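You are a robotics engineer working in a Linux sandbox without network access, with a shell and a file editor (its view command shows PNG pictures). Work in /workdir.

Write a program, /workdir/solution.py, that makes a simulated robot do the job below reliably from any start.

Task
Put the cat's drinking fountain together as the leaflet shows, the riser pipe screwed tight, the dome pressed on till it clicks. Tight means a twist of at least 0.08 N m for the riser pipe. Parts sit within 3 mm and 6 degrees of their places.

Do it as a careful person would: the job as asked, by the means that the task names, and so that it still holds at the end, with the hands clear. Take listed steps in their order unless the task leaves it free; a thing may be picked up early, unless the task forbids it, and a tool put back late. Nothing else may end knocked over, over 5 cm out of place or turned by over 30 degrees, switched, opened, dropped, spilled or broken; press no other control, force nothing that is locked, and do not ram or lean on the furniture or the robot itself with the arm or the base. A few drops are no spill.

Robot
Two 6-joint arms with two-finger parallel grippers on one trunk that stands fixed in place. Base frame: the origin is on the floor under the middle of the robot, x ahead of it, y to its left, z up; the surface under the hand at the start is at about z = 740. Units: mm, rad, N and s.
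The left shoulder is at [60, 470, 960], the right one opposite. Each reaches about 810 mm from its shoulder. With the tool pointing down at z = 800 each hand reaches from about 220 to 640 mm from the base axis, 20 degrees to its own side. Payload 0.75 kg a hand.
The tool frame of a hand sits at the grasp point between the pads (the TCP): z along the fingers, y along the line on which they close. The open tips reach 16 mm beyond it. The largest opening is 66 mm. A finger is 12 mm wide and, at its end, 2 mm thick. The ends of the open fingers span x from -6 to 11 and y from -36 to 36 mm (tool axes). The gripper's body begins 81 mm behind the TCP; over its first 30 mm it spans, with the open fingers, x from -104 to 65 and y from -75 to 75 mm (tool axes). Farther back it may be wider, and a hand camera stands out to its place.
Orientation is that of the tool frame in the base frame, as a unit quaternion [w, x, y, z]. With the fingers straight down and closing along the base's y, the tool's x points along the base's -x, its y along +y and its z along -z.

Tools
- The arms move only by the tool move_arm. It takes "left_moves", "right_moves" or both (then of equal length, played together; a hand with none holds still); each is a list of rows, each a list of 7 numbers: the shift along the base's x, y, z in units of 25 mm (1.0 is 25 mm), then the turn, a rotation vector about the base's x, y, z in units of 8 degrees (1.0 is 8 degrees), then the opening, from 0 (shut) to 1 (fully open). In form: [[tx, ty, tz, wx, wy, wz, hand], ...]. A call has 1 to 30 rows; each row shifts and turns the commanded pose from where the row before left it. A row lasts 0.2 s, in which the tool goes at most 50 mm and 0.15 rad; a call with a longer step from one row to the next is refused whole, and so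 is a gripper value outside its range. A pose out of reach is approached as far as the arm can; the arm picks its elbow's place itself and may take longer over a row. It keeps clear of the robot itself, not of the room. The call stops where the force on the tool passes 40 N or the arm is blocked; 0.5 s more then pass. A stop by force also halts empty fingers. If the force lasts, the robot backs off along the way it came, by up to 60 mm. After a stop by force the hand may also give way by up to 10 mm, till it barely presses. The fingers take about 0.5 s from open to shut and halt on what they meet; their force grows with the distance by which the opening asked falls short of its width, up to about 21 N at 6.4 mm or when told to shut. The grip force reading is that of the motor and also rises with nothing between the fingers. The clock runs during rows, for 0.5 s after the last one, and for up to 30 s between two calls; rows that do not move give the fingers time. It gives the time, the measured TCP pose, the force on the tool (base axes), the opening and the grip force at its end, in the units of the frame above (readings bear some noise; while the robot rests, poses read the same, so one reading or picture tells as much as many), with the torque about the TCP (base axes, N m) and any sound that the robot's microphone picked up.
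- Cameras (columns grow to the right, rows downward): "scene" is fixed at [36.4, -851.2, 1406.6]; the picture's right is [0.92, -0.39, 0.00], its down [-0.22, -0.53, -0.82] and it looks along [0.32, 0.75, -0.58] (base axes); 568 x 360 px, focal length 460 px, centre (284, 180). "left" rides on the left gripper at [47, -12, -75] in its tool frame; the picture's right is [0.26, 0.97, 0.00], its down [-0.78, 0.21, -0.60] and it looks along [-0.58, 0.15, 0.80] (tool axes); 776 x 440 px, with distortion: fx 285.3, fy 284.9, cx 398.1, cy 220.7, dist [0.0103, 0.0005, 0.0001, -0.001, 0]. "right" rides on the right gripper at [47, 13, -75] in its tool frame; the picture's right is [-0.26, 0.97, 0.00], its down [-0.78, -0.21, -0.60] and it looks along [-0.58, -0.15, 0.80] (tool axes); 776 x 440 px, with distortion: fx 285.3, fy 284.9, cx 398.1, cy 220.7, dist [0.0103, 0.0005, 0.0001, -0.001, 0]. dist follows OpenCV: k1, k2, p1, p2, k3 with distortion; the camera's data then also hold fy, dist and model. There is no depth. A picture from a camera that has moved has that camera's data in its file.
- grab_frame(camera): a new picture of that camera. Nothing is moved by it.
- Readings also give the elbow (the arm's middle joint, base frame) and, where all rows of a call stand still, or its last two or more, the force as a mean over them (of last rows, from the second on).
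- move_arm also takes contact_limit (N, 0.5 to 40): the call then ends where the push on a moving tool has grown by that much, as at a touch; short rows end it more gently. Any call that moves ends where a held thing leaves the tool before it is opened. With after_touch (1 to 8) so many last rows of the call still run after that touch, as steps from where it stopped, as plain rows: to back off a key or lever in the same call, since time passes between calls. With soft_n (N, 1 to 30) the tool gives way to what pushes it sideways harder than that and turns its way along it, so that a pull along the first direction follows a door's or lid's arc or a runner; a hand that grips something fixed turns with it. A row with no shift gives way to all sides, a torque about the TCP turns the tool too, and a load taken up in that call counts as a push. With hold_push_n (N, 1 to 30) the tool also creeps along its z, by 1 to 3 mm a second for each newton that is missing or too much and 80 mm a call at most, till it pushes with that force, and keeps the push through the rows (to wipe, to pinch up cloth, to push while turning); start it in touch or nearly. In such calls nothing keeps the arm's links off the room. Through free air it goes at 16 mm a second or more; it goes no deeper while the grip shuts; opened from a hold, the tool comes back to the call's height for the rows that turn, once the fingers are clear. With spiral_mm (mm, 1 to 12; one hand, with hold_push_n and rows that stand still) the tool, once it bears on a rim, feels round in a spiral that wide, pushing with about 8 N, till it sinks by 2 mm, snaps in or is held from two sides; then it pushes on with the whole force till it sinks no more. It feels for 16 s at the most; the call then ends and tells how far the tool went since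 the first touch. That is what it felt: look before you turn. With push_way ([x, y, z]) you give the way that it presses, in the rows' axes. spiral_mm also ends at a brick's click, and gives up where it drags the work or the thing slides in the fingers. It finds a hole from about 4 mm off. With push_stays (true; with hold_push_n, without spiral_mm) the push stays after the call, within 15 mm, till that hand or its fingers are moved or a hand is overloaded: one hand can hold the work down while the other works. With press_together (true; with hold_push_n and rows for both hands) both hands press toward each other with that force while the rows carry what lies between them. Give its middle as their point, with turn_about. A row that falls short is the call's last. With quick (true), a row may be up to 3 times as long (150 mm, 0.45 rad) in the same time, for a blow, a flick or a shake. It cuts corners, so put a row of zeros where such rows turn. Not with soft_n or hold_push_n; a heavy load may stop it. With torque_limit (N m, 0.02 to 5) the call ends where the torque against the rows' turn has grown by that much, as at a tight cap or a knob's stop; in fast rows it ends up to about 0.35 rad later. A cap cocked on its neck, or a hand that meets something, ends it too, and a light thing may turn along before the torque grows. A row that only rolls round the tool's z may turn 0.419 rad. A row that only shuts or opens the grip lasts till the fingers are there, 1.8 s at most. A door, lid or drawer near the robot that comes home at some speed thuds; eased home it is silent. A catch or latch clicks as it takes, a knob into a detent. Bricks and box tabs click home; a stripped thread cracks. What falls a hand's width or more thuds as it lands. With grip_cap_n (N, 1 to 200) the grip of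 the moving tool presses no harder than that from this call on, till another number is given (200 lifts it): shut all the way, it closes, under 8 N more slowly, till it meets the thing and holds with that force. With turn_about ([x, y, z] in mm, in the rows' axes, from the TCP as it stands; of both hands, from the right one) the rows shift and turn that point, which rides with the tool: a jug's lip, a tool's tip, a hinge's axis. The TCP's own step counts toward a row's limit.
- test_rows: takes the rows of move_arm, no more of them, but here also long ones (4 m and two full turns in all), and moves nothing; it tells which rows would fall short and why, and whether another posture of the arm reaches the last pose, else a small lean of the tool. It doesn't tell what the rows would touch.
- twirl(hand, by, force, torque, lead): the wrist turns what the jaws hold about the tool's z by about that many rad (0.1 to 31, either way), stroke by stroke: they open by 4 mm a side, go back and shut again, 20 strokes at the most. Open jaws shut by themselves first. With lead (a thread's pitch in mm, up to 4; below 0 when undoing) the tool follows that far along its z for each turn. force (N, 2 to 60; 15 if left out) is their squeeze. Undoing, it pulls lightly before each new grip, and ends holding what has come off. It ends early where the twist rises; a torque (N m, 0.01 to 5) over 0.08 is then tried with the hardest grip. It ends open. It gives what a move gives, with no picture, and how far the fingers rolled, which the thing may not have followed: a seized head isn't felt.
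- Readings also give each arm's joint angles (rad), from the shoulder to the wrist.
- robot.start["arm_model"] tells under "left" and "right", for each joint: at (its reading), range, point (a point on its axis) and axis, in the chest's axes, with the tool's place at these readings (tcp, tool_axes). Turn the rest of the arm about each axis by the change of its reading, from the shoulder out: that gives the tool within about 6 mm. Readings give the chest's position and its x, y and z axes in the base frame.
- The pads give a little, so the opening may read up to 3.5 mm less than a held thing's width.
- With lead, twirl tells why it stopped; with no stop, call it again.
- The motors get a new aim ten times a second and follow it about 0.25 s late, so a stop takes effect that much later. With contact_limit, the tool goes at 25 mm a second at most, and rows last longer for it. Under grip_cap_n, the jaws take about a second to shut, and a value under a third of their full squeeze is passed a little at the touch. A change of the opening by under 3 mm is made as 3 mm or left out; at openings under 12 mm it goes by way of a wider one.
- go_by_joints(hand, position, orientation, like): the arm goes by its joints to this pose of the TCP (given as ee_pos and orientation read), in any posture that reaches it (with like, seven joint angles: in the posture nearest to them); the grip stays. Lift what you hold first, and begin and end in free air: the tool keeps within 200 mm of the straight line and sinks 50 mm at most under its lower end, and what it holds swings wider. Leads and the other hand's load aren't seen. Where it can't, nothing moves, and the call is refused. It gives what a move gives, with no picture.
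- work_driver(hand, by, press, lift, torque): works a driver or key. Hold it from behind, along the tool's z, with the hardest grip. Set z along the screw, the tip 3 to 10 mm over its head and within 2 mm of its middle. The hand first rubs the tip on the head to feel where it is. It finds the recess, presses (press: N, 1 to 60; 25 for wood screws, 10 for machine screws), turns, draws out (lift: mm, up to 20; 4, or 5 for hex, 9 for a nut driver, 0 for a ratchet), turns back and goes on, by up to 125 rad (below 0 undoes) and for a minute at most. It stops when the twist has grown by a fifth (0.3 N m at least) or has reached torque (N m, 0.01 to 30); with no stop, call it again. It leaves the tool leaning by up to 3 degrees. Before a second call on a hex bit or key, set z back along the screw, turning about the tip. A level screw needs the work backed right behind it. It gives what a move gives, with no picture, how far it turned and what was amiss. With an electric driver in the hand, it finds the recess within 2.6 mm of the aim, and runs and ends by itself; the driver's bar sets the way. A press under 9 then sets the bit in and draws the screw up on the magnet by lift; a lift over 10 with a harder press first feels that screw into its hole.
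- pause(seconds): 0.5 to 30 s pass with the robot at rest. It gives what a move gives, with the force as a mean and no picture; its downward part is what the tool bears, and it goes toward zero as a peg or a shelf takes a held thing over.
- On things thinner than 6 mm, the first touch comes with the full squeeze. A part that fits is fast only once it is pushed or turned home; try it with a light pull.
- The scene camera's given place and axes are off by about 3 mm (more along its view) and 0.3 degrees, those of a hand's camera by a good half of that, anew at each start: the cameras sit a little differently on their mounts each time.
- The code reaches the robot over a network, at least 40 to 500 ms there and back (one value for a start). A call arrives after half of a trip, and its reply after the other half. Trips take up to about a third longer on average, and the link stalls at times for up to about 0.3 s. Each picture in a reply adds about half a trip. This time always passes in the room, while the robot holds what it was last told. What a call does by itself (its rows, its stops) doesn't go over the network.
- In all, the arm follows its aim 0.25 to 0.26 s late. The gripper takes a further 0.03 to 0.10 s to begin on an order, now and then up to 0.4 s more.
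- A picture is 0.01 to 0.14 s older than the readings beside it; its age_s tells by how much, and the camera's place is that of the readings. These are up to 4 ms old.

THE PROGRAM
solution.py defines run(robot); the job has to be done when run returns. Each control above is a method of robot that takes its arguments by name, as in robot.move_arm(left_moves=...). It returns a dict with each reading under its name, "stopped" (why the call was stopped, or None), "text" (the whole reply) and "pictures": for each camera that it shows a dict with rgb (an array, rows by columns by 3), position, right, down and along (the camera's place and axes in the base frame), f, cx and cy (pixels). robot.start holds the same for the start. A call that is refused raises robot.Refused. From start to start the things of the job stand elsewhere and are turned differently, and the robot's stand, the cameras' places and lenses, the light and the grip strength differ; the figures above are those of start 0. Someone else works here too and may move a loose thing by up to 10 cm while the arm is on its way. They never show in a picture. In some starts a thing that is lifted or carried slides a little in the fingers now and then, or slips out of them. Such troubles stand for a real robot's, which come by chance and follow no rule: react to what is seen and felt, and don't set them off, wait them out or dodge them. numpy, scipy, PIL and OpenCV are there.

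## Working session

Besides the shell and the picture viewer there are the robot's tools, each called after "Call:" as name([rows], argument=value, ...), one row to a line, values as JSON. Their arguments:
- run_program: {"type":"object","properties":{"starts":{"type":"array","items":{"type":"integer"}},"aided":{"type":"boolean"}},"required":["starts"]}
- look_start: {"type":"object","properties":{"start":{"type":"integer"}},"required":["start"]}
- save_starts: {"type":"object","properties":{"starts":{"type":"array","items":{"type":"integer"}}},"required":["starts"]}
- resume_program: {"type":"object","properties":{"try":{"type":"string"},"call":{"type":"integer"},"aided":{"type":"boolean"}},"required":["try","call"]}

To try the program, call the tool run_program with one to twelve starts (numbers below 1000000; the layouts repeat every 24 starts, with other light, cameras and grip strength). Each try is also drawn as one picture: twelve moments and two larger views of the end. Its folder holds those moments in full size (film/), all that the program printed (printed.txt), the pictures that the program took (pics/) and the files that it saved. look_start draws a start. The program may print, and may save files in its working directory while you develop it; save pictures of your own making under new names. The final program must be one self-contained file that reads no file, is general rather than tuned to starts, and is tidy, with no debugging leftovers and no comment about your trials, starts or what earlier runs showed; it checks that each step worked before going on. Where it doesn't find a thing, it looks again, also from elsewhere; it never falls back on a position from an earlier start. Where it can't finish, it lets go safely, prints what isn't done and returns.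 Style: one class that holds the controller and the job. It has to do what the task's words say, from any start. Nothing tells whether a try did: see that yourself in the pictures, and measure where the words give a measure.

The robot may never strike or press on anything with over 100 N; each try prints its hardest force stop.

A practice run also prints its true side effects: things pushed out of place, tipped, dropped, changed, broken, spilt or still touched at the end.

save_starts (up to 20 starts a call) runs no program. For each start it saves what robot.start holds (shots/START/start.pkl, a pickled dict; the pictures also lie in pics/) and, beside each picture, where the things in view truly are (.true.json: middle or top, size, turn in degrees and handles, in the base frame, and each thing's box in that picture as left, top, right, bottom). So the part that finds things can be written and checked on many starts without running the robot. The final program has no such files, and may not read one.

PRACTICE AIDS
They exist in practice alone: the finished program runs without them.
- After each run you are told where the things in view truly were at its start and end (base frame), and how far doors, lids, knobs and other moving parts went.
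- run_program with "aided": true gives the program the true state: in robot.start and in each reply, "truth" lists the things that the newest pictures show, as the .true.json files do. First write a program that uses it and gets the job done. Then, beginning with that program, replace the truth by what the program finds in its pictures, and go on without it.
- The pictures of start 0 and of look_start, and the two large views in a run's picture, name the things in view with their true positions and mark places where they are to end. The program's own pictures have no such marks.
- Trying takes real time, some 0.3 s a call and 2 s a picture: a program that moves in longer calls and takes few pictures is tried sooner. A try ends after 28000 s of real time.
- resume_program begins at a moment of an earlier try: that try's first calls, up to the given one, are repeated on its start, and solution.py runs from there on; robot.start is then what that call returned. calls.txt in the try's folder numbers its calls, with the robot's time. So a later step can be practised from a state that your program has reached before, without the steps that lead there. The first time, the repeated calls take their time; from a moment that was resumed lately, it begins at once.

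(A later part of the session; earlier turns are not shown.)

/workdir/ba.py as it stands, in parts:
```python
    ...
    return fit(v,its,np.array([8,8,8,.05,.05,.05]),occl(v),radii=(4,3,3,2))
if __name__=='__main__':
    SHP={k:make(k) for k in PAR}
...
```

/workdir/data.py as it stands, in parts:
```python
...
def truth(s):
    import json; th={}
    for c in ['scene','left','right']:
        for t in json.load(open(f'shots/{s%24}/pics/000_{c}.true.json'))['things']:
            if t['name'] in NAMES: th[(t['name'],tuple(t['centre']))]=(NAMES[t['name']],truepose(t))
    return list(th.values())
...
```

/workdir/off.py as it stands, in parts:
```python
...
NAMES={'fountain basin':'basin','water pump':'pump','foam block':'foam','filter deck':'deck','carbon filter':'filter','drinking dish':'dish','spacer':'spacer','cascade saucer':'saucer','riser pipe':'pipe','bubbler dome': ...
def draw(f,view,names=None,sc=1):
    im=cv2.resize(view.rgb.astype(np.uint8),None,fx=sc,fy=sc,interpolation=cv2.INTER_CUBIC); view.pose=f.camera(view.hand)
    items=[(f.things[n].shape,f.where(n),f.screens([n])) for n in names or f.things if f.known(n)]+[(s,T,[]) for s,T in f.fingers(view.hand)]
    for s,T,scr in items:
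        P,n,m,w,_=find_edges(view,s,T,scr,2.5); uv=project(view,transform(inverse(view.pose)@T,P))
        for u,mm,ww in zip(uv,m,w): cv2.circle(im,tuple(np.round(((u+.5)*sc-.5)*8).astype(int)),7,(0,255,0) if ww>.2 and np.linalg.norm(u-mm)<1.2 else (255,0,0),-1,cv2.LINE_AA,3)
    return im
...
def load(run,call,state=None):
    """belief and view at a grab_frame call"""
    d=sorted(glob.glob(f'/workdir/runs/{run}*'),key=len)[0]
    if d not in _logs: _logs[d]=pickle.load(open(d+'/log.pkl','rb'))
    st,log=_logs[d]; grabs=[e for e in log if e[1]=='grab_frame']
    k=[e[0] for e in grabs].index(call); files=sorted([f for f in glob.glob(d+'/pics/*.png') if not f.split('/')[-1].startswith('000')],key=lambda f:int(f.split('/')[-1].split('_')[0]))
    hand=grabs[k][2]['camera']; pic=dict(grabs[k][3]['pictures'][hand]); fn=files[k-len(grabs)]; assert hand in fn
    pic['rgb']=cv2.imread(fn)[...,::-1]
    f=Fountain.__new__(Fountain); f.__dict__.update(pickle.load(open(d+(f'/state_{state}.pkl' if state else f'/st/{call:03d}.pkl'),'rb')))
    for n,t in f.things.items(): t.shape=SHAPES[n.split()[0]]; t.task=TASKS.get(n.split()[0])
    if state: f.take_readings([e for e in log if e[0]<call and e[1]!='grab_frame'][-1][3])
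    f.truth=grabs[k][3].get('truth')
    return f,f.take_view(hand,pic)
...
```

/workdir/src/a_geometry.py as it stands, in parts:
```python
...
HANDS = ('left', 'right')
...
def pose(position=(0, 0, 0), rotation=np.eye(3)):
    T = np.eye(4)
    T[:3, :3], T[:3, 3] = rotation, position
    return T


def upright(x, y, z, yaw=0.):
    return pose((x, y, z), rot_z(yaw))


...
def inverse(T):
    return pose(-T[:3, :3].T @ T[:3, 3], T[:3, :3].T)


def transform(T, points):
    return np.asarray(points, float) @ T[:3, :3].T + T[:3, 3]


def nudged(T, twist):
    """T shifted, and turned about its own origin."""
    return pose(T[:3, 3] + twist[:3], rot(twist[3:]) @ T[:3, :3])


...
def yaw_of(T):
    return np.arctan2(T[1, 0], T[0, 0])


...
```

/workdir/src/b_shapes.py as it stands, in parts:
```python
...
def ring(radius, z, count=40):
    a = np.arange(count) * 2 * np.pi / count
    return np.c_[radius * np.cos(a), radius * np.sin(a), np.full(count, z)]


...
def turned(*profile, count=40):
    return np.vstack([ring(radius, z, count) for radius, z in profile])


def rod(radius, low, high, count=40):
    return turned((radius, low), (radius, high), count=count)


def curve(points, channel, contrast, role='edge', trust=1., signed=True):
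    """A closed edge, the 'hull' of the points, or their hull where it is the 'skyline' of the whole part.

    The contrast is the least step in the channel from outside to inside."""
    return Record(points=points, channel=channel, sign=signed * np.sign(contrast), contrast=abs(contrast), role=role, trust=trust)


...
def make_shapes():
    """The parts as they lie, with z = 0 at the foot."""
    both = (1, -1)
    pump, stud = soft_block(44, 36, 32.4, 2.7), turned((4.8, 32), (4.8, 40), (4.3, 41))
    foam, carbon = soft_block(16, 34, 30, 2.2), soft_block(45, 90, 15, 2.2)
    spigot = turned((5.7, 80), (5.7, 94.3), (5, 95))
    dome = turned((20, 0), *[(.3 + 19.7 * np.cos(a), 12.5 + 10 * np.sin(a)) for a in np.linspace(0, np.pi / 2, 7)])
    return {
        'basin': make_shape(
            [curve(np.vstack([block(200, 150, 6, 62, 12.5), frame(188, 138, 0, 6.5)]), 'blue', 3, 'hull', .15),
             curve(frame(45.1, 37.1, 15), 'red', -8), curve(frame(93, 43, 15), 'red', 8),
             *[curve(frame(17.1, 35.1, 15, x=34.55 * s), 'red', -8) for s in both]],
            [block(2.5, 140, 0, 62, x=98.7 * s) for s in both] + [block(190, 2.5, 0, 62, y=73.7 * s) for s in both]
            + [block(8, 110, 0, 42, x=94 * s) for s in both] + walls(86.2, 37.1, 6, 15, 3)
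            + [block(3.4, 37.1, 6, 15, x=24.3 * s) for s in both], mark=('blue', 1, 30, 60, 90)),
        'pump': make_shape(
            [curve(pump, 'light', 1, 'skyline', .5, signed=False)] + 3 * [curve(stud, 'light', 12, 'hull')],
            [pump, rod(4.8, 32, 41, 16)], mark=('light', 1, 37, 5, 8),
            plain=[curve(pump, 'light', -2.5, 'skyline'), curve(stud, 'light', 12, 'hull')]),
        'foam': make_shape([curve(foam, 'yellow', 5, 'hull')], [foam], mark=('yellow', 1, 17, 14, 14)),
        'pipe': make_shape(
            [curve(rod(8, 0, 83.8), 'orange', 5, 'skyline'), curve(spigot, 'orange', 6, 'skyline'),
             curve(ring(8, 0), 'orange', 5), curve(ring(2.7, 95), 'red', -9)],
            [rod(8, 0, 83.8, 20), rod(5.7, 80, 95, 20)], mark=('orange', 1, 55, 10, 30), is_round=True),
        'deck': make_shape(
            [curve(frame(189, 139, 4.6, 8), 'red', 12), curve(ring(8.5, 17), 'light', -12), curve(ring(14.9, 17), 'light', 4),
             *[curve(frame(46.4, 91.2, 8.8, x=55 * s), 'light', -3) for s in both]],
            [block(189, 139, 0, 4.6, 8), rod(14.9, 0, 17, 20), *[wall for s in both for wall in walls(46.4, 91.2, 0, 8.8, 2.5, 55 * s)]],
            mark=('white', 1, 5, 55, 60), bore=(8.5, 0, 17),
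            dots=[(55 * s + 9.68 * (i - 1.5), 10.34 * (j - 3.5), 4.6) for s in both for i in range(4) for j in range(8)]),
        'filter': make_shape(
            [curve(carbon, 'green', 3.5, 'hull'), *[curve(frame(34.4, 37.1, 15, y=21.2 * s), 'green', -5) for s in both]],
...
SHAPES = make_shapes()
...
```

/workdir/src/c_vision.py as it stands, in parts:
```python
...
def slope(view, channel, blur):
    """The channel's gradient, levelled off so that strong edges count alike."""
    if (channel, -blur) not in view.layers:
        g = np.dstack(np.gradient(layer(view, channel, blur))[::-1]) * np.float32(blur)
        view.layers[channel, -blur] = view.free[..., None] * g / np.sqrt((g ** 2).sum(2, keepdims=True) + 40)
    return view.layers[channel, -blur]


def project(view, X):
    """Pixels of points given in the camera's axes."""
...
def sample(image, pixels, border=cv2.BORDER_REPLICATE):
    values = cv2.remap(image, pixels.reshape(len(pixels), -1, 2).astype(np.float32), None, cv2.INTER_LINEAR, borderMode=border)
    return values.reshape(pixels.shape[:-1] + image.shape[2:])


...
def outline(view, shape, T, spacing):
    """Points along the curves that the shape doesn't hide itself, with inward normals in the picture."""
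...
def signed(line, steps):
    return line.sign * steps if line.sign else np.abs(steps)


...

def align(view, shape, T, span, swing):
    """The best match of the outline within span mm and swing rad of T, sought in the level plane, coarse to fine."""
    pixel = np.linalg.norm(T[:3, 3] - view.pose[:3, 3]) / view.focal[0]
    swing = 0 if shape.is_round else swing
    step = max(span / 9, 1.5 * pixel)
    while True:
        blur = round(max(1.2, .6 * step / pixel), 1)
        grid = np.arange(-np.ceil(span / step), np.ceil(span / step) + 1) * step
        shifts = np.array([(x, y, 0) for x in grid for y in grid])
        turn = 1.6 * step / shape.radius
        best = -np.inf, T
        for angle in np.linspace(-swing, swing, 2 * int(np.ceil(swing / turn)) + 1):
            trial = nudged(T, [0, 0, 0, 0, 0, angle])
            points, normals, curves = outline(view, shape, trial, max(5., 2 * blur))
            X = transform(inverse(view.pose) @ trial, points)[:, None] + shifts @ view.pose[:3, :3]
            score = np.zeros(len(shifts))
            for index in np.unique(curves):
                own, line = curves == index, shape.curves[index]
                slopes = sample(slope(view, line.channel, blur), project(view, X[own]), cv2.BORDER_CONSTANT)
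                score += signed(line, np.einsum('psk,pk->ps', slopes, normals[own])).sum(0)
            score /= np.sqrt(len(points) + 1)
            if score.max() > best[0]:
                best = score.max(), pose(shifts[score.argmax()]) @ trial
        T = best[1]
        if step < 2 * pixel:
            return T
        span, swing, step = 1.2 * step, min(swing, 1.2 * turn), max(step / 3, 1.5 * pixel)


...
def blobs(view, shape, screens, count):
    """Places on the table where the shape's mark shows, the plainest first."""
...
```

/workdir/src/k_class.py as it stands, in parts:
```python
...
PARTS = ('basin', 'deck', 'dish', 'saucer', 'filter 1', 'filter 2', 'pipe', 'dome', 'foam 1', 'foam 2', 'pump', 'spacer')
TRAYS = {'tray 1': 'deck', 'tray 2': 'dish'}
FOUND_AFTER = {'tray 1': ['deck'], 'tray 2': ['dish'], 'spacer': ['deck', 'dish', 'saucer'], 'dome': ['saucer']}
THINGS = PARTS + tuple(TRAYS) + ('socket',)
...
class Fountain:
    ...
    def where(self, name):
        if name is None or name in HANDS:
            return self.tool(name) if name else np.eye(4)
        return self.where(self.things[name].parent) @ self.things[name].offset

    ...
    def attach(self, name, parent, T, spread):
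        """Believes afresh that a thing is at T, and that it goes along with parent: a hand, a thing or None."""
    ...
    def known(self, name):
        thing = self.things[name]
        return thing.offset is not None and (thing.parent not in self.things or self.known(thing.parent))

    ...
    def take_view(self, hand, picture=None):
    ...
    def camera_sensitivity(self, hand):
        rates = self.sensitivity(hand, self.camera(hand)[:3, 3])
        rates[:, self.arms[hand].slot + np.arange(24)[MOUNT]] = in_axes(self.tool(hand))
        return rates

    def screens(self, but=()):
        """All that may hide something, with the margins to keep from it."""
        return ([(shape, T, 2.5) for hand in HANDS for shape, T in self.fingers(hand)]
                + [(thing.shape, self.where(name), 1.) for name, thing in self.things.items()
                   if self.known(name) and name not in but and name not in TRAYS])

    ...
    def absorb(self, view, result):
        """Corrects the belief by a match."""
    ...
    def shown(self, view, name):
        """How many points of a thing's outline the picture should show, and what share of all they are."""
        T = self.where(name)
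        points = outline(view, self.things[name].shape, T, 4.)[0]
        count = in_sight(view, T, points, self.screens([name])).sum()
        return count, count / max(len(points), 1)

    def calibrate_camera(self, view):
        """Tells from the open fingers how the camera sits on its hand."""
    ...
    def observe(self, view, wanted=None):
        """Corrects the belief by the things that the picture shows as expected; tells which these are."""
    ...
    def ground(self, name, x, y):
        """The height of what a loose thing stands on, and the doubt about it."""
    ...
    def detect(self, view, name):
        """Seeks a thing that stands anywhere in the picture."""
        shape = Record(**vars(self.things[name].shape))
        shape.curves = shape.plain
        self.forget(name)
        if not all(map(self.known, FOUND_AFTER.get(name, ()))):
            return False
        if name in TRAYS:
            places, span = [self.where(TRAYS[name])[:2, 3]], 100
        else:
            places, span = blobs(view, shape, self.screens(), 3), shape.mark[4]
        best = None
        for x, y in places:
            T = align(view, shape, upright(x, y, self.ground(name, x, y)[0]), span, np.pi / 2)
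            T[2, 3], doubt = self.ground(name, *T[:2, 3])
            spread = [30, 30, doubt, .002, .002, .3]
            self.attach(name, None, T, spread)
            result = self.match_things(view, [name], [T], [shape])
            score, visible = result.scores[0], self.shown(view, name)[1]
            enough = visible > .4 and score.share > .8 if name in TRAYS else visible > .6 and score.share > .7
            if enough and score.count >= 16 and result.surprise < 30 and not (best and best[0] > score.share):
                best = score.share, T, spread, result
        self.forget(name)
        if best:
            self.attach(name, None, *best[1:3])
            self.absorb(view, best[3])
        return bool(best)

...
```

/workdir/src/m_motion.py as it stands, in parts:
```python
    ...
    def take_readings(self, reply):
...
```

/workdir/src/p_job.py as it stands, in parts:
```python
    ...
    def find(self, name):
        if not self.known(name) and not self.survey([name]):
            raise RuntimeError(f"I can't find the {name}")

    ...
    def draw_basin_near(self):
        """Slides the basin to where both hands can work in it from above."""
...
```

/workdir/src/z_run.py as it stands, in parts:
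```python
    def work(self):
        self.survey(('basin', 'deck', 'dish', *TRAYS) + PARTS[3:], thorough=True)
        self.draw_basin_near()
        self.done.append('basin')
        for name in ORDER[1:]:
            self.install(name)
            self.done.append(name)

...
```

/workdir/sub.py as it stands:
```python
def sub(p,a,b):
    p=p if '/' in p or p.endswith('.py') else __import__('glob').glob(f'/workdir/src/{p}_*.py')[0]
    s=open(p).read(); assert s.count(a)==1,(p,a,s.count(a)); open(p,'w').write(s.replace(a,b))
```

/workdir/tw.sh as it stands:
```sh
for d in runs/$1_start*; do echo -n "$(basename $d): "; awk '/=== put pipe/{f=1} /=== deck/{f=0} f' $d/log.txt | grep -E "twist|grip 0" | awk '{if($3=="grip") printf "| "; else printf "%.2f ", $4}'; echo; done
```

View /workdir/pics/a.png

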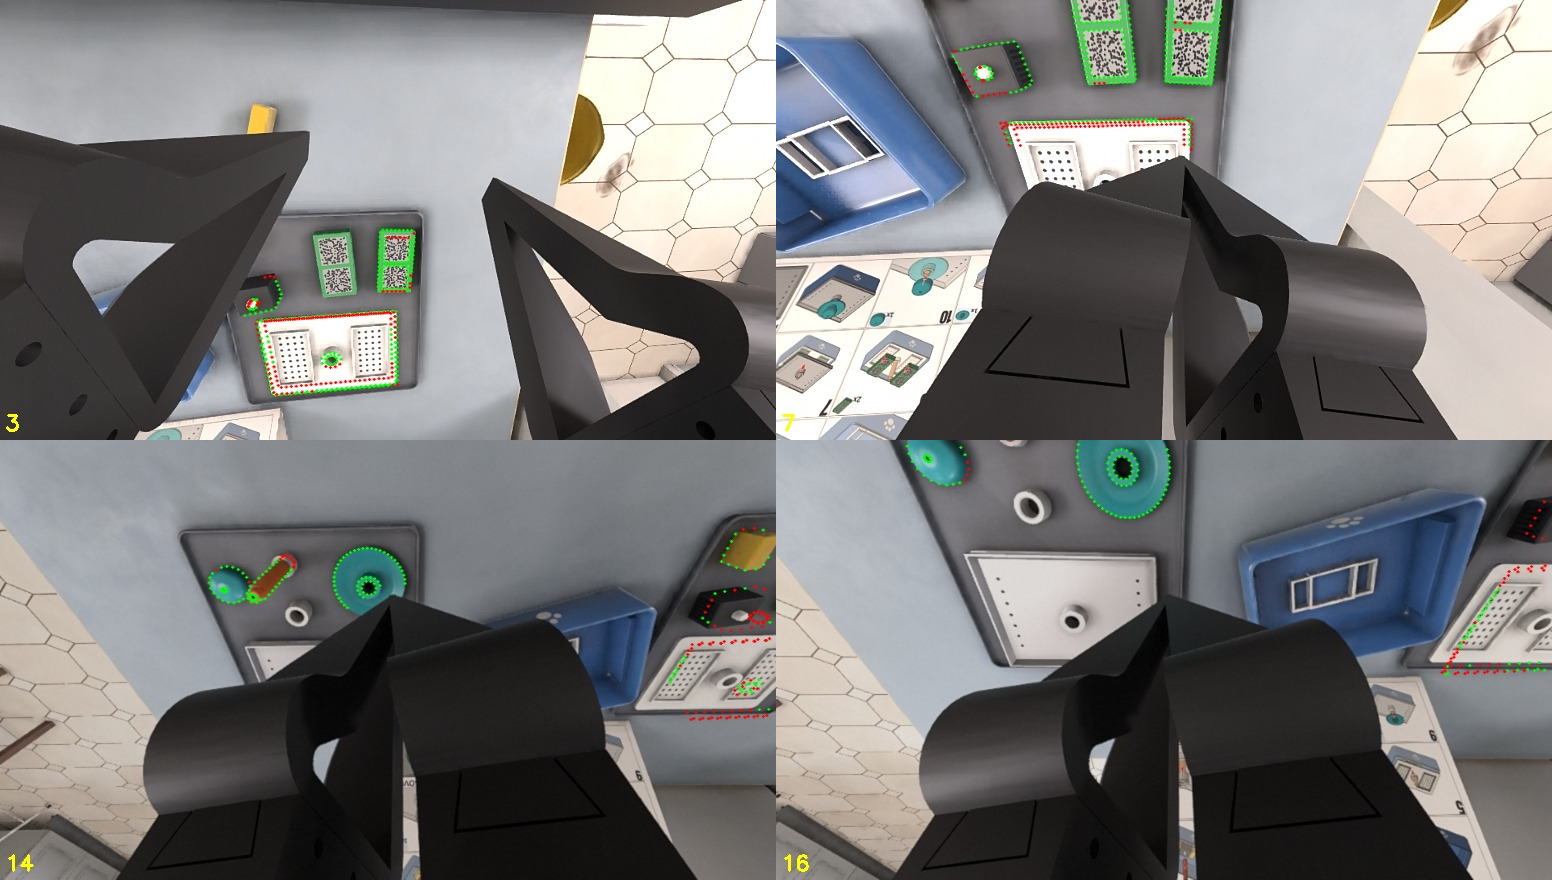

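```bash
cd /workdir; cat > ed1.py <<'E'
from sub import sub
sub('p','''                    view = self.take_view(hand)
                    if opening and not arm.calibrated:
                        arm.calibrated = self.calibrate_camera(view)
                    self.observe(view)
                    for name in wanted:
                        if not self.known(name):
                            self.detect(view, name)
''','''                    self.search(self.take_view(hand), wanted)
''')
sub('p','''    def survey(self''','''    def search(self, view, wanted):
        arm = self.arms[view.hand]
        if arm.gap > 60 and not arm.calibrated:
            arm.calibrated = self.calibrate_camera(view)
        self.observe(view)
        for name in wanted:
            if not self.known(name):
                self.detect(view, name)

    def survey(self''')
sub('p','''                arm = self.arms[hand]
                for x, y''','''                for x, y''')
sub('p','''                    arm.opening = opening
''','''                    self.arms[hand].opening = opening
''')
E
python ed1.py; cat > sv.py <<'E'
"""replay of the first survey: python sv.py [-v] RUN..."""
from off import *
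import re,os
V='-v' in sys.argv
class F(Fountain):
    def match_things(s,view,names,starts=None,shapes=None):
        r=super().match_things(view,names,starts,shapes)
        if V and starts is None: print('        try',[(n,c.count,round(float(c.share),2)) for n,c in zip(names,r.scores)],round(r.surprise))
        elif V and r.scores[0].share>.4: print('        cand',names,r.poses[0][:2,3],r.scores[0].count,round(float(r.scores[0].share),2),round(r.surprise),round(s.shown(view,names[0])[1],2))
        return r
def pictures(d):
    st,log=pickle.load(open(d+'/log.pkl','rb')); txt=open(d+'/log.txt').read()
    end=int(re.search(r'=== \w+ at call (\d+)',txt).group(1))
    files=sorted([f for f in glob.glob(d+'/pics/*.png') if not f.split('/')[-1].startswith('000')],key=lambda f:int(f.split('/')[-1].split('_')[0]))
    grabs=[e[0] for e in log if e[1]=='grab_frame']; assert len(files)==len(grabs)
    for h in HANDS: st['pictures'][h]['rgb']=np.zeros((4,4,3))
    out=[]; last=None
    for n,name,k,r in log:
        if n>end: break
        if name!='grab_frame': last=r; continue
        pic=dict(r['pictures'][k['camera']]); pic['rgb']=cv2.imread(files[grabs.index(n)])[...,::-1]
        out.append((n,k['camera'],last,pic,r.get('truth')))
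    return st,out
def replay(d):
    st,pics=pictures(d); f=F(Record(start=st)); wanted=('basin','deck','dish',*TRAYS)+PARTS[3:]; when={}; truth={}; wrong=[]
    for n,hand,last,pic,tr in pics:
        for t in tr: truth[t['name'],tuple(np.round(np.array(t['centre'])/4))]=t
    for k,(n,hand,last,pic,tr) in enumerate(pics):
        if V: print('  picture',n)
        f.take_readings(last); v=f.take_view(hand,pic); f.search(v,wanted)
        for m in wanted:
            if f.known(m):
                when.setdefault(m,k+1); T=f.where(m)
                e=min([np.hypot(*(T[:2,3]-t['centre'][:2])) for t in truth.values() if NAMES.get(t['name'])==m.split()[0]],default=999)
                if e>28 and not any(w[0]==m for w in wrong): wrong.append((m,n,T[:2,3].round()))
            else: when.pop(m,0)
        if k>=7 and all(f.known(m) or m in TRAYS for m in wanted): break
    errs={m:min([np.hypot(*(f.where(m)[:2,3]-t['centre'][:2])) for t in truth.values() if NAMES.get(t['name'])==m.split()[0]],default=999) for m in wanted if f.known(m)}
    return f"{d.split('/')[-1]} {k+1}/{len(pics)} late {[(m,w) for m,w in when.items() if w>8]} missing {[m for m in wanted if not f.known(m)]} wrong {wrong} end {[(m,round(e)) for m,e in errs.items() if e>16]}".replace(' late []','').replace(' missing []','').replace(' wrong []','').replace(' end []','')
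if __name__=='__main__':
    ds=[d for a in sys.argv[1:] if a!='-v' for d in sorted(glob.glob(f'/workdir/runs/{a}' if 'start' in a else f'/workdir/runs/{a}_start*'))]
    if V: [print(replay(d)) for d in ds]
    else:
        from multiprocessing import Pool
        for r in Pool(2).imap(replay,ds): print(r,flush=True)
E
export OMP_NUM_THREADS=1; time python sv.py -v 036_start34 | head -60
```

```text
  picture 3
        cand ['dish'] [613.7 194.2] 136 0.78 16 1.0
        cand ['tray 2'] [585.  192.5] 113 0.67 0 0.81
        cand ['filter 1'] [439.2 275.7] 95 0.53 1 1.0
        cand ['filter 1'] [461.1 291.3] 90 0.84 9 1.0
        cand ['filter 2'] [440.1 230.3] 81 0.52 1 0.85
        cand ['foam 1'] [275.2 147.3] 9 1.0 0 0.52
        cand ['foam 2'] [275.2 147.3] 9 1.0 0 0.52
        cand ['pump'] [498.4 101.9] 26 0.73 0 0.81
  picture 5
        try [('filter 1', 56, 0.86)] 9
        cand ['tray 2'] [517.3 186. ] 88 0.65 0 0.49
        cand ['filter 2'] [441.4 227.6] 83 0.49 1 0.76
        cand ['filter 2'] [440.1 227.5] 84 0.51 1 0.78
        cand ['foam 1'] [427.8  81.5] 22 0.82 1 1.0
  picture 7
        try [('dish', 148, 0.4), ('filter 1', 85, 1.0), ('pump', 65, 0.85)] 74
        try [('filter 1', 85, 1.0), ('pump', 65, 0.85)] 76
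        cand ['filter 2'] [462.6 206.1] 83 0.99 12 0.66
        cand ['filter 2'] [462.6 206. ] 83 0.99 12 0.66
        cand ['filter 2'] [462.7 206. ] 83 0.99 12 0.66
        cand ['foam 2'] [526.5 509. ] 22 0.41 0 1.0
  picture 9
        try [('dish', 147, 0.39), ('filter 1', 97, 0.16), ('filter 2', 87, 0.56), ('foam 1', 24, 0.0), ('pump', 66, 0.44)] 30
        try [('dish', 147, 0.41), ('filter 1', 97, 0.15), ('filter 2', 87, 0.56), ('pump', 66, 0.45)] 32
        try [('dish', 147, 0.39), ('filter 2', 87, 0.56), ('pump', 66, 0.44)] 27
        try [('filter 2', 91, 0.55), ('pump', 67, 0.48)] 15
        try [('filter 2', 91, 0.56)] 10
        cand ['basin'] [573.3 -96.3] 166 0.49 5 0.91
        cand ['tray 2'] [537.8 186.4] 139 0.73 0 0.77
        cand ['foam 2'] [600.2 494.7] 6 0.67 0 0.47
        cand ['foam 2'] [757.7 -34.9] 16 0.44 0 1.0
  picture 12
        cand ['basin'] [557.7 -64.5] 91 0.99 1 0.53
        cand ['saucer'] [ 451.4 -297.8] 71 1.0 0 1.0
        cand ['foam 2'] [729.4 -64.4] 15 0.47 0 1.0
  picture 14
        try [('saucer', 54, 1.0), ('foam 1', 14, 0.86)] 4
        cand ['tray 2'] [549.8 173.9] 23 0.7 0 0.23
        cand ['pipe'] [ 428.5 -410.2] 47 0.72 0 1.0
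        cand ['dome'] [ 450.3 -483.6] 28 0.96 0 0.91
  picture 16
        try [('saucer', 66, 1.0), ('dome', 26, 0.85)] 2
        cand ['basin'] [572.9 -88.3] 122 0.47 1 0.56
        cand ['foam 2'] [ 565.3 -709.3] 8 0.5 0 0.5
  picture 18
        try [('dish', 217, 0.59), ('saucer', 65, 1.0), ('pipe', 23, 0.48), ('pump', 53, 0.91)] 31
        try [('dish', 217, 0.59), ('saucer', 65, 1.0), ('pump', 53, 0.91)] 30
        try [('saucer', 65, 1.0), ('pump', 53, 1.0)] 12
        cand ['basin'] [571.6 -79. ] 182 0.74 0 0.83
        cand ['tray 2'] [548.9 189.5] 45 0.53 0 0.33
        cand ['foam 2'] [297.6 150.3] 11 1.0 0 0.62
  picture 21
        cand ['foam 2'] [286.9 139.3] 22 1.0 0 1.0
  picture 23
        try [('basin', 113, 0.24), ('dish', 305, 0.42)] 7
        try [('basin', 113, 0.27)] 0
  picture 25
        try [('dish', 30, 0.57)] 4
        cand ['tray 2'] [568.8 216.7] 43 0.63 0 0.31
real	0m30.999s
user	0m30.156s
sys	0m0.267s
```

```bash
cd /workdir; export OMP_NUM_THREADS=1; cat > t18.py <<'E'
from sv import *
st,pics=pictures('/workdir/runs/036_start34'); f=F(Record(start=st))
n,hand,last,pic,tr=pics[0]; f.take_readings(last); v=f.take_view(hand,pic); f.calibrate_camera(v)
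s=SHAPES['deck']; print(blobs(v,s,f.screens(),8))
for x,y in blobs(v,s,f.screens(),3):
    T=align(v,s,upright(x,y,744),60,np.pi/2); print(T[:3,3],yaw_of(T))
    f.attach('deck',None,T,[30,30,.3,.002,.002,.3]); r=f.match_things(v,['deck'],[T]); print(r.scores,r.poses[0][:3,3])
print(v.rgb[350,330],v.rgb[300,290],v.rgb[100,400],v.rgb[100,700])
E
python t18.py; (time python sv.py 031 032 033 035 036) 2>&1 | cut -c1-200
```

```text
[[599.2 207.5]
 [379.2 519.2]
 [250.8 528.3]
 [269.2 134.2]
 [333.3 207.5]
 [516.7 390.8]
 [260.  -21.7]
 [718.3 -30.8]]
[623.3 250.  744. ] 1.5707963267948963
[namespace(count=304, share=np.float64(0.22039473684210525))] [594.7 256.3 744. ]
[321.5 561.5 744. ] 1.5427336312162012
[namespace(count=311, share=np.float64(0.1189710610932476))] [307.2 564.8 744. ]
[299.6 561.7 744. ] -1.5707963267948963
[namespace(count=309, share=np.float64(0.14563106796116504))] [302.1 577.6 744. ]
[166. 158. 151.] [120. 117. 120.] [194. 196. 200.] [255. 255. 247.]
031_start1 8/8 missing ['foam 2'] wrong [('tray 2', 16, array([ 569., -352.]))] end [('tray 2', 30)]
031_start22 8/8 missing ['tray 1', 'tray 2', 'spacer']
031_start3 8/8 end [('tray 1', 23)]
031_start7 9/9 late [('foam 2', 9)] missing ['basin', 'tray 1'] wrong [('dish', 12, array([ 597., -407.]))] end [('tray 2', 27)]
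032_start10 8/8 end [('tray 1', 20)]
032_start11 9/9 late [('filter 2', 9)]
032_start14 9/17 late [('foam 2', 9)] missing ['tray 2'] wrong [('deck', 3, array([607., 239.]))] end [('tray 1', 22)]
032_start2 8/8 missing ['tray 2']
032_start20 8/8 missing ['basin']
032_start21 8/8 missing ['tray 1']
032_start25 20/20 late [('foam 2', 9), ('dish', 16), ('tray 2', 17)] missing ['spacer'] end [('tray 1', 21)]
032_start4 8/8 missing ['tray 1', 'tray 2'] end [('pipe', 18)]
032_start5 8/8 wrong [('dish', 12, array([ 609., -294.]))]
032_start6 8/8
032_start8 9/9 late [('foam 2', 9)] missing ['tray 2'] wrong [('deck', 3, array([588., 180.]))] end [('tray 1', 19)]
032_start9 9/9 missing ['pipe'] wrong [('dish', 12, array([ 635., -371.])), ('saucer', 14, array([ 480., -291.])), ('dome', 14, array([ 477., -455.])), ('foam 2', 14, array([ 475., -409.])), ('spacer'
033_start10 8/8 missing ['tray 2'] end [('tray 1', 21)]
033_start12 8/8 missing ['tray 2']
033_start13 8/8 wrong [('tray 2', 14, array([ 558., -201.]))] end [('tray 2', 36)]
033_start15 8/8
033_start16 8/8
033_start17 8/8 missing ['tray 2']
033_start18 8/8 missing ['tray 2'] wrong [('dish', 12, array([ 611., -307.])), ('saucer', 12, array([ 465., -224.])), ('pipe', 12, array([ 439., -318.]))]
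033_start19 8/8 missing ['tray 2']
033_start21 8/8 missing ['tray 2']
033_start25 20/20 late [('dish', 16), ('tray 2', 17)] missing ['spacer']
033_start6 8/8
033_start9 9/9 late [('foam 2', 9)] missing ['pipe'] wrong [('dish', 12, array([ 636., -371.])), ('tray 2', 16, array([ 560., -356.])), ('saucer', 16, array([ 480., -289.])), ('dome', 16, array([ 475.
035_start10 8/8 end [('tray 1', 20)]
035_start15 8/8
035_start23 20/20 late [('tray 2', 18)] missing ['pipe'] wrong [('dish', 12, array([ 639., -242.]))]
035_start24 8/8 missing ['tray 2'] end [('tray 1', 26)]
035_start26 8/8 missing ['tray 2']
035_start27 17/17 missing ['tray 2', 'pipe'] wrong [('dish', 12, array([ 634., -357.])), ('spacer', 12, array([ 517., -394.])), ('dome', 14, array([ 475., -456.])), ('tray 1', 18, array([567., 235.]))
035_start28 8/8
035_start29 8/8 missing ['tray 2']
035_start30 8/8 missing ['tray 1']
035_start31 9/9 late [('foam 2', 9)] missing ['tray 1'] wrong [('dish', 12, array([ 596., -405.]))]
035_start32 8/8 missing ['tray 2'] wrong [('deck', 3, array([588., 181.]))] end [('tray 1', 18)]
035_start33 17/17 late [('pipe', 17)] wrong [('dish', 12, array([ 635., -369.])), ('tray 2', 14, array([ 559., -357.])), ('foam 2', 18, array([ 432., -417.]))] end [('foam 2', 522)]
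036_start10 8/8 end [('tray 1', 20)]
036_start26 8/8
036_start28 8/8 end [('tray 1', 20)]
036_start34 20/20 late [('foam 2', 9)] missing ['deck', 'tray 1', 'tray 2', 'spacer'] wrong [('dish', 3, array([616., 189.])), ('pump', 5, array([504., 101.])), ('foam 1', 7, array([431.,  80.]))] end
036_start35 9/9 late [('filter 2', 9)]
036_start36 8/8 missing ['tray 1']

real	4m49.695s
user	9m16.516s
sys	0m6.252s
```

```bash
cd /workdir; export OMP_NUM_THREADS=1; cat > t18.py <<'E'
from sv import *
st,pics=pictures('/workdir/runs/036_start34'); f=F(Record(start=st))
n,hand,last,pic,tr=pics[0]; f.take_readings(last); v=f.take_view(hand,pic); f.calibrate_camera(v)
s=SHAPES['deck']
for blur in (1.2,2,3,3.5):
  for T in (upright(623.3,250,744,1.57),upright(612,193,744,1.55),upright(610,195,744,1.5)):
    points, normals, curves = outline(v, s, T, max(5., 2 * blur)); X=transform(inverse(v.pose)@T,points); sc=[]
    for i in np.unique(curves):
        own,line=curves==i,s.curves[i]
        sl=sample(slope(v,line.channel,blur),project(v,X[own])[:,None],cv2.BORDER_CONSTANT)
        sc.append(signed(line,np.einsum('psk,pk->ps',sl,normals[own])).sum())
    print(blur,T[:2,3],np.array(sc),np.bincount(curves))
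f.attach('deck',None,upright(612,193,744,1.55),[30,30,.3,.002,.002,.3]); r=f.match_things(v,['deck'],[f.where('deck')]); print(r.scores,r.poses[0][:3,3],yaw_of(r.poses[0]))
f.absorb(v,r); im=draw(f,v,['deck'],4)[1150:1700,900:1750]; cv2.imwrite('pics/a.png',im[...,::-1])
E
python t18.py
```

```text
1.2 [623.3 250. ] [22.1  2.7  5.3 10.5  1. ] [65 10 10 25 25]
1.2 [612. 193.] [-11.6   0.8  -0.4   3.3  11.1] [65 10 10 26 25]
1.2 [610. 195.] [-6.4  3.6 -2.  -0.1  5.2] [66 10 10 26 25]
2 [623.3 250. ] [30.2  2.8  3.4 13.  -1.6] [65 10 10 25 25]
2 [612. 193.] [-7.   0.1 -1.5  0.8 13. ] [65 10 10 26 25]
2 [610. 195.] [-1.7  2.6 -2.7 -4.5  7. ] [66 10 10 26 25]
3 [623.3 250. ] [28.   1.1  0.9 11.7  0.4] [54 10 10 21 21]
3 [612. 193.] [ 8.7 -0.3 -2.9 -6.8  7.5] [54 10 10 21 21]
3 [610. 195.] [ 5.7  1.4 -3.2 -7.4  3.8] [55 10 10 21 21]
3.5 [623.3 250. ] [23.2  0.7  0.8  9.8  2. ] [46 10 10 18 18]
3.5 [612. 193.] [13.5  0.  -3.7 -6.8  4.5] [47 10 10 18 18]
3.5 [610. 195.] [10.9  1.3 -3.5 -7.   1.6] [47 10 10 18 18]
[namespace(count=279, share=np.float64(0.4157706093189964))] [652.8 174.  744. ] 1.627174860231823
```

View /workdir/pics/a.png

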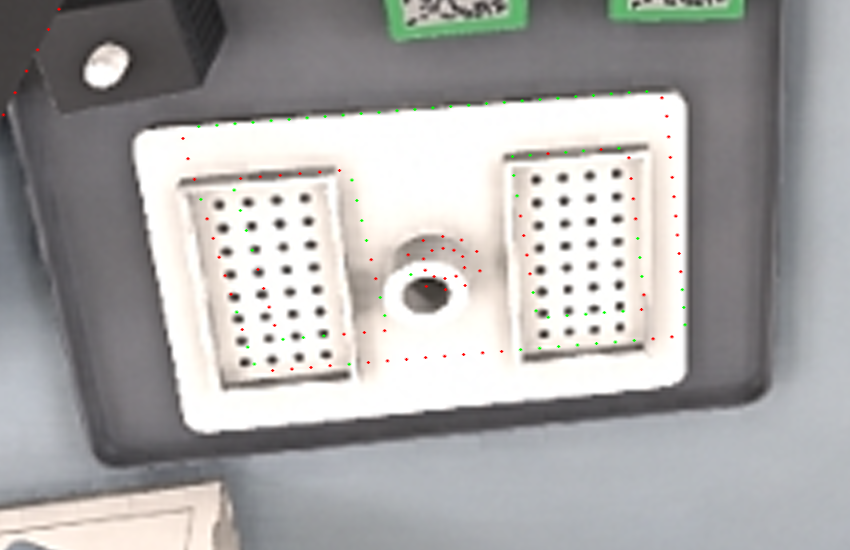

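```bash
cd /workdir; export OMP_NUM_THREADS=1; cat > ed1.py <<'E'
from sub import sub
sub('c','''def align(view, shape, T, span, swing):
    """The best match of the outline within span mm and swing rad of T, sought in the level plane, coarse to fine."""''',
'''def drawn_in(view, T, share):
    """T moved toward the camera by that share of the way."""
    return pose(share * (view.pose[:3, 3] - T[:3, 3])) @ T


def align(view, shape, T, span, swing, zoom=0.):
    """The best match of the outline within span mm and swing rad of T, and within zoom of its size; coarse to fine."""''')
sub('c','''        for angle in np.linspace(-swing, swing, 2 * int(np.ceil(swing / turn)) + 1):
            trial = nudged(T, [0, 0, 0, 0, 0, angle])
''','''        for angle, nearer in product(np.linspace(-swing, swing, 2 * int(np.ceil(swing / turn)) + 1), {0, zoom, -zoom}):
            trial = nudged(drawn_in(view, T, nearer), [0, 0, 0, 0, 0, angle])
''')
sub('c','''        span, swing, step = 1.2 * step, min(swing, 1.2 * turn), max(step / 3, 1.5 * pixel)''',
'''        span, swing, step, zoom = 1.2 * step, min(swing, 1.2 * turn), max(step / 3, 1.5 * pixel), zoom / 2''')
sub('k','''            T = align(view, shape, upright(x, y, self.ground(name, x, y)[0]), span, np.pi / 2)
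            T[2, 3], doubt = self.ground(name, *T[:2, 3])
            spread = [30, 30, doubt, .002, .002, .3]
            self.attach(name, None, T, spread)
            result = self.match_things(view, [name], [T], [shape])
''','''            start = align(view, shape, upright(x, y, self.ground(name, x, y)[0]), span, np.pi / 2, zoom)
            height, doubt = self.ground(name, *start[:2, 3])
            T = drawn_in(view, start, (height - start[2, 3]) / (view.pose[2, 3] - start[2, 3]))
            spread = [30, 30, doubt, .002, .002, .3]
            self.attach(name, None, T, spread)
            result = self.match_things(view, [name], [start], [shape])
''')
sub('k','''        best = None
        for x, y in places:''','''        rates = self.camera_sensitivity(view.hand)[2]
        best, zoom = None, .045 * (np.sqrt(rates @ self.covariance @ rates) * shape.radius > 300)
        for x, y in places:''')
sub('k',"""FOUND_AFTER = {'tray 1': ['deck'], 'tray 2': ['dish'], 'spacer': ['deck', 'dish', 'saucer'], 'dome': ['saucer']}""",
"""FOUND_AFTER = {'tray 1': ['deck'], 'dish': ['deck'], 'tray 2': ['dish'], 'spacer': ['deck', 'dish', 'saucer'], 'dome': ['saucer']}""")
sub('b','''    dome = turned(''','''    pipe = [curve(rod(8, 0, 83.8), 'orange', 5, 'skyline'), curve(spigot, 'orange', 6, 'skyline'), curve(ring(2.7, 95), 'red', -9)]
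    dome = turned(''')
sub('b','''            [curve(rod(8, 0, 83.8), 'orange', 5, 'skyline'), curve(spigot, 'orange', 6, 'skyline'),
             curve(ring(8, 0), 'orange', 5), curve(ring(2.7, 95), 'red', -9)],
            [rod(8, 0, 83.8, 20), rod(5.7, 80, 95, 20)], mark=('orange', 1, 55, 10, 30), is_round=True),''',
'''            pipe + [curve(ring(8, 0), 'orange', 5)], [rod(8, 0, 83.8, 20), rod(5.7, 80, 95, 20)],
            mark=('orange', 1, 55, 10, 30), is_round=True, plain=pipe),''')
sub('z','''        self.draw_basin_near()
''','''        self.find('basin')
        self.find('deck')
        self.draw_basin_near()
''')
sub('sv.py','if e>28 and','if e>48 and')
E
python ed1.py; (time python sv.py 031 032 033 035 036) 2>&1 | cut -c1-200 | sed -E "s/ end \[\('tray [12]', [12][0-9]\)\]//" | grep -v "8/8$"
```

```text
031_start1 8/8 missing ['dish', 'tray 2', 'foam 2', 'spacer']
031_start22 8/8 missing ['tray 1']
031_start7 9/9 late [('foam 2', 9)] missing ['tray 1']
032_start10 8/8 end [('tray 1', 20), ('tray 2', 18)]
032_start11 9/9 late [('filter 2', 9)]
032_start14 9/17 late [('foam 2', 9)]
032_start2 8/8 missing ['tray 2']
032_start20 8/8 missing ['basin']
032_start21 8/8 missing ['tray 1']
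032_start25 20/20 late [('foam 2', 9), ('dish', 16), ('tray 2', 17)] missing ['spacer']
032_start5 8/8 missing ['basin', 'saucer', 'dome', 'spacer'] wrong [('dish', 12, array([ 641., -288.]))] end [('dish', 27), ('tray 2', 18), ('pipe', 17)]
032_start8 9/9 late [('foam 2', 9)] end [('tray 1', 19), ('tray 2', 18)]
032_start9 9/9 missing ['tray 2', 'pipe'] wrong [('foam 2', 18, array([ 442., -395.]))] end [('basin', 25), ('dish', 24), ('saucer', 24), ('dome', 23), ('foam 2', 503), ('spacer', 23)]
033_start10 8/8 end [('tray 1', 20), ('tray 2', 18)]
033_start12 8/8 missing ['tray 2']
033_start13 8/8 end [('tray 2', 36)]
033_start17 8/8 missing ['tray 2']
033_start18 8/8 missing ['tray 2']
033_start19 8/8 missing ['tray 2']
033_start21 8/8 missing ['tray 2']
033_start25 20/20 late [('dish', 16), ('tray 2', 17)] missing ['spacer']
033_start6 8/8 missing ['tray 1']
033_start9 9/9 missing ['tray 2', 'pipe'] wrong [('foam 2', 18, array([ 447., -405.]))] end [('basin', 27), ('dish', 26), ('saucer', 26), ('dome', 25), ('foam 2', 513), ('spacer', 25)]
035_start10 8/8 end [('tray 1', 20), ('tray 2', 17)]
035_start15 8/8 missing ['foam 2']
035_start23 8/20 missing ['tray 2'] wrong [('dish', 12, array([ 639., -244.]))]
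035_start26 8/8 missing ['tray 2']
035_start27 8/17 missing ['tray 2'] end [('tray 1', 38), ('dome', 16)]
035_start29 8/8 wrong [('dish', 12, array([ 642., -288.])), ('tray 2', 18, array([ 658., -308.]))] end [('dish', 21), ('tray 2', 124)]
035_start30 8/8 missing ['tray 1']
035_start31 9/9 late [('foam 2', 9)] missing ['tray 1']
035_start32 8/8 end [('tray 1', 18), ('tray 2', 17)]
035_start33 17/17 late [('pipe', 17)] wrong [('foam 2', 18, array([ 436., -405.]))] end [('foam 2', 515)]
036_start10 8/8 end [('tray 1', 20), ('tray 2', 17)]
036_start34 9/20 late [('foam 2', 9)]
036_start35 9/9 late [('filter 2', 9)]
036_start36 8/8 missing ['tray 1']

real	5m47.660s
user	11m12.464s
sys	0m3.565s
```

```bash
cd /workdir && ls && wc -l src/*
```

```text
ba.py
ba2.py
base_ex.py
build.py
data.py
dev.py
dev1.py
e1.py
ed.py
ed1.py
ev.py
kin.py
mo.py
mont.py
off.py
old
par.json
pics
rep.sh
runs
shapes.py
shots
solution.py
src
start0
sub.py
summ.py
summ.txt
sv.py
t1.py
t10.py
t11.py
t12.py
t13.py
t14.py
t15.py
t16.py
t17.py
t18.py
t2.py
t3.py
t4.py
t5.py
t6.py
t7.py
t8.py
t9.py
tr.pkl
tt.py
tw.sh
util.py
vis.py
zo.py
  175 src/a_geometry.py
  148 src/b_shapes.py
  251 src/c_vision.py
  322 src/k_class.py
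  131 src/m_motion.py
  149 src/p_job.py
  281 src/q_parts.py
   34 src/z_run.py
 1491 total
```

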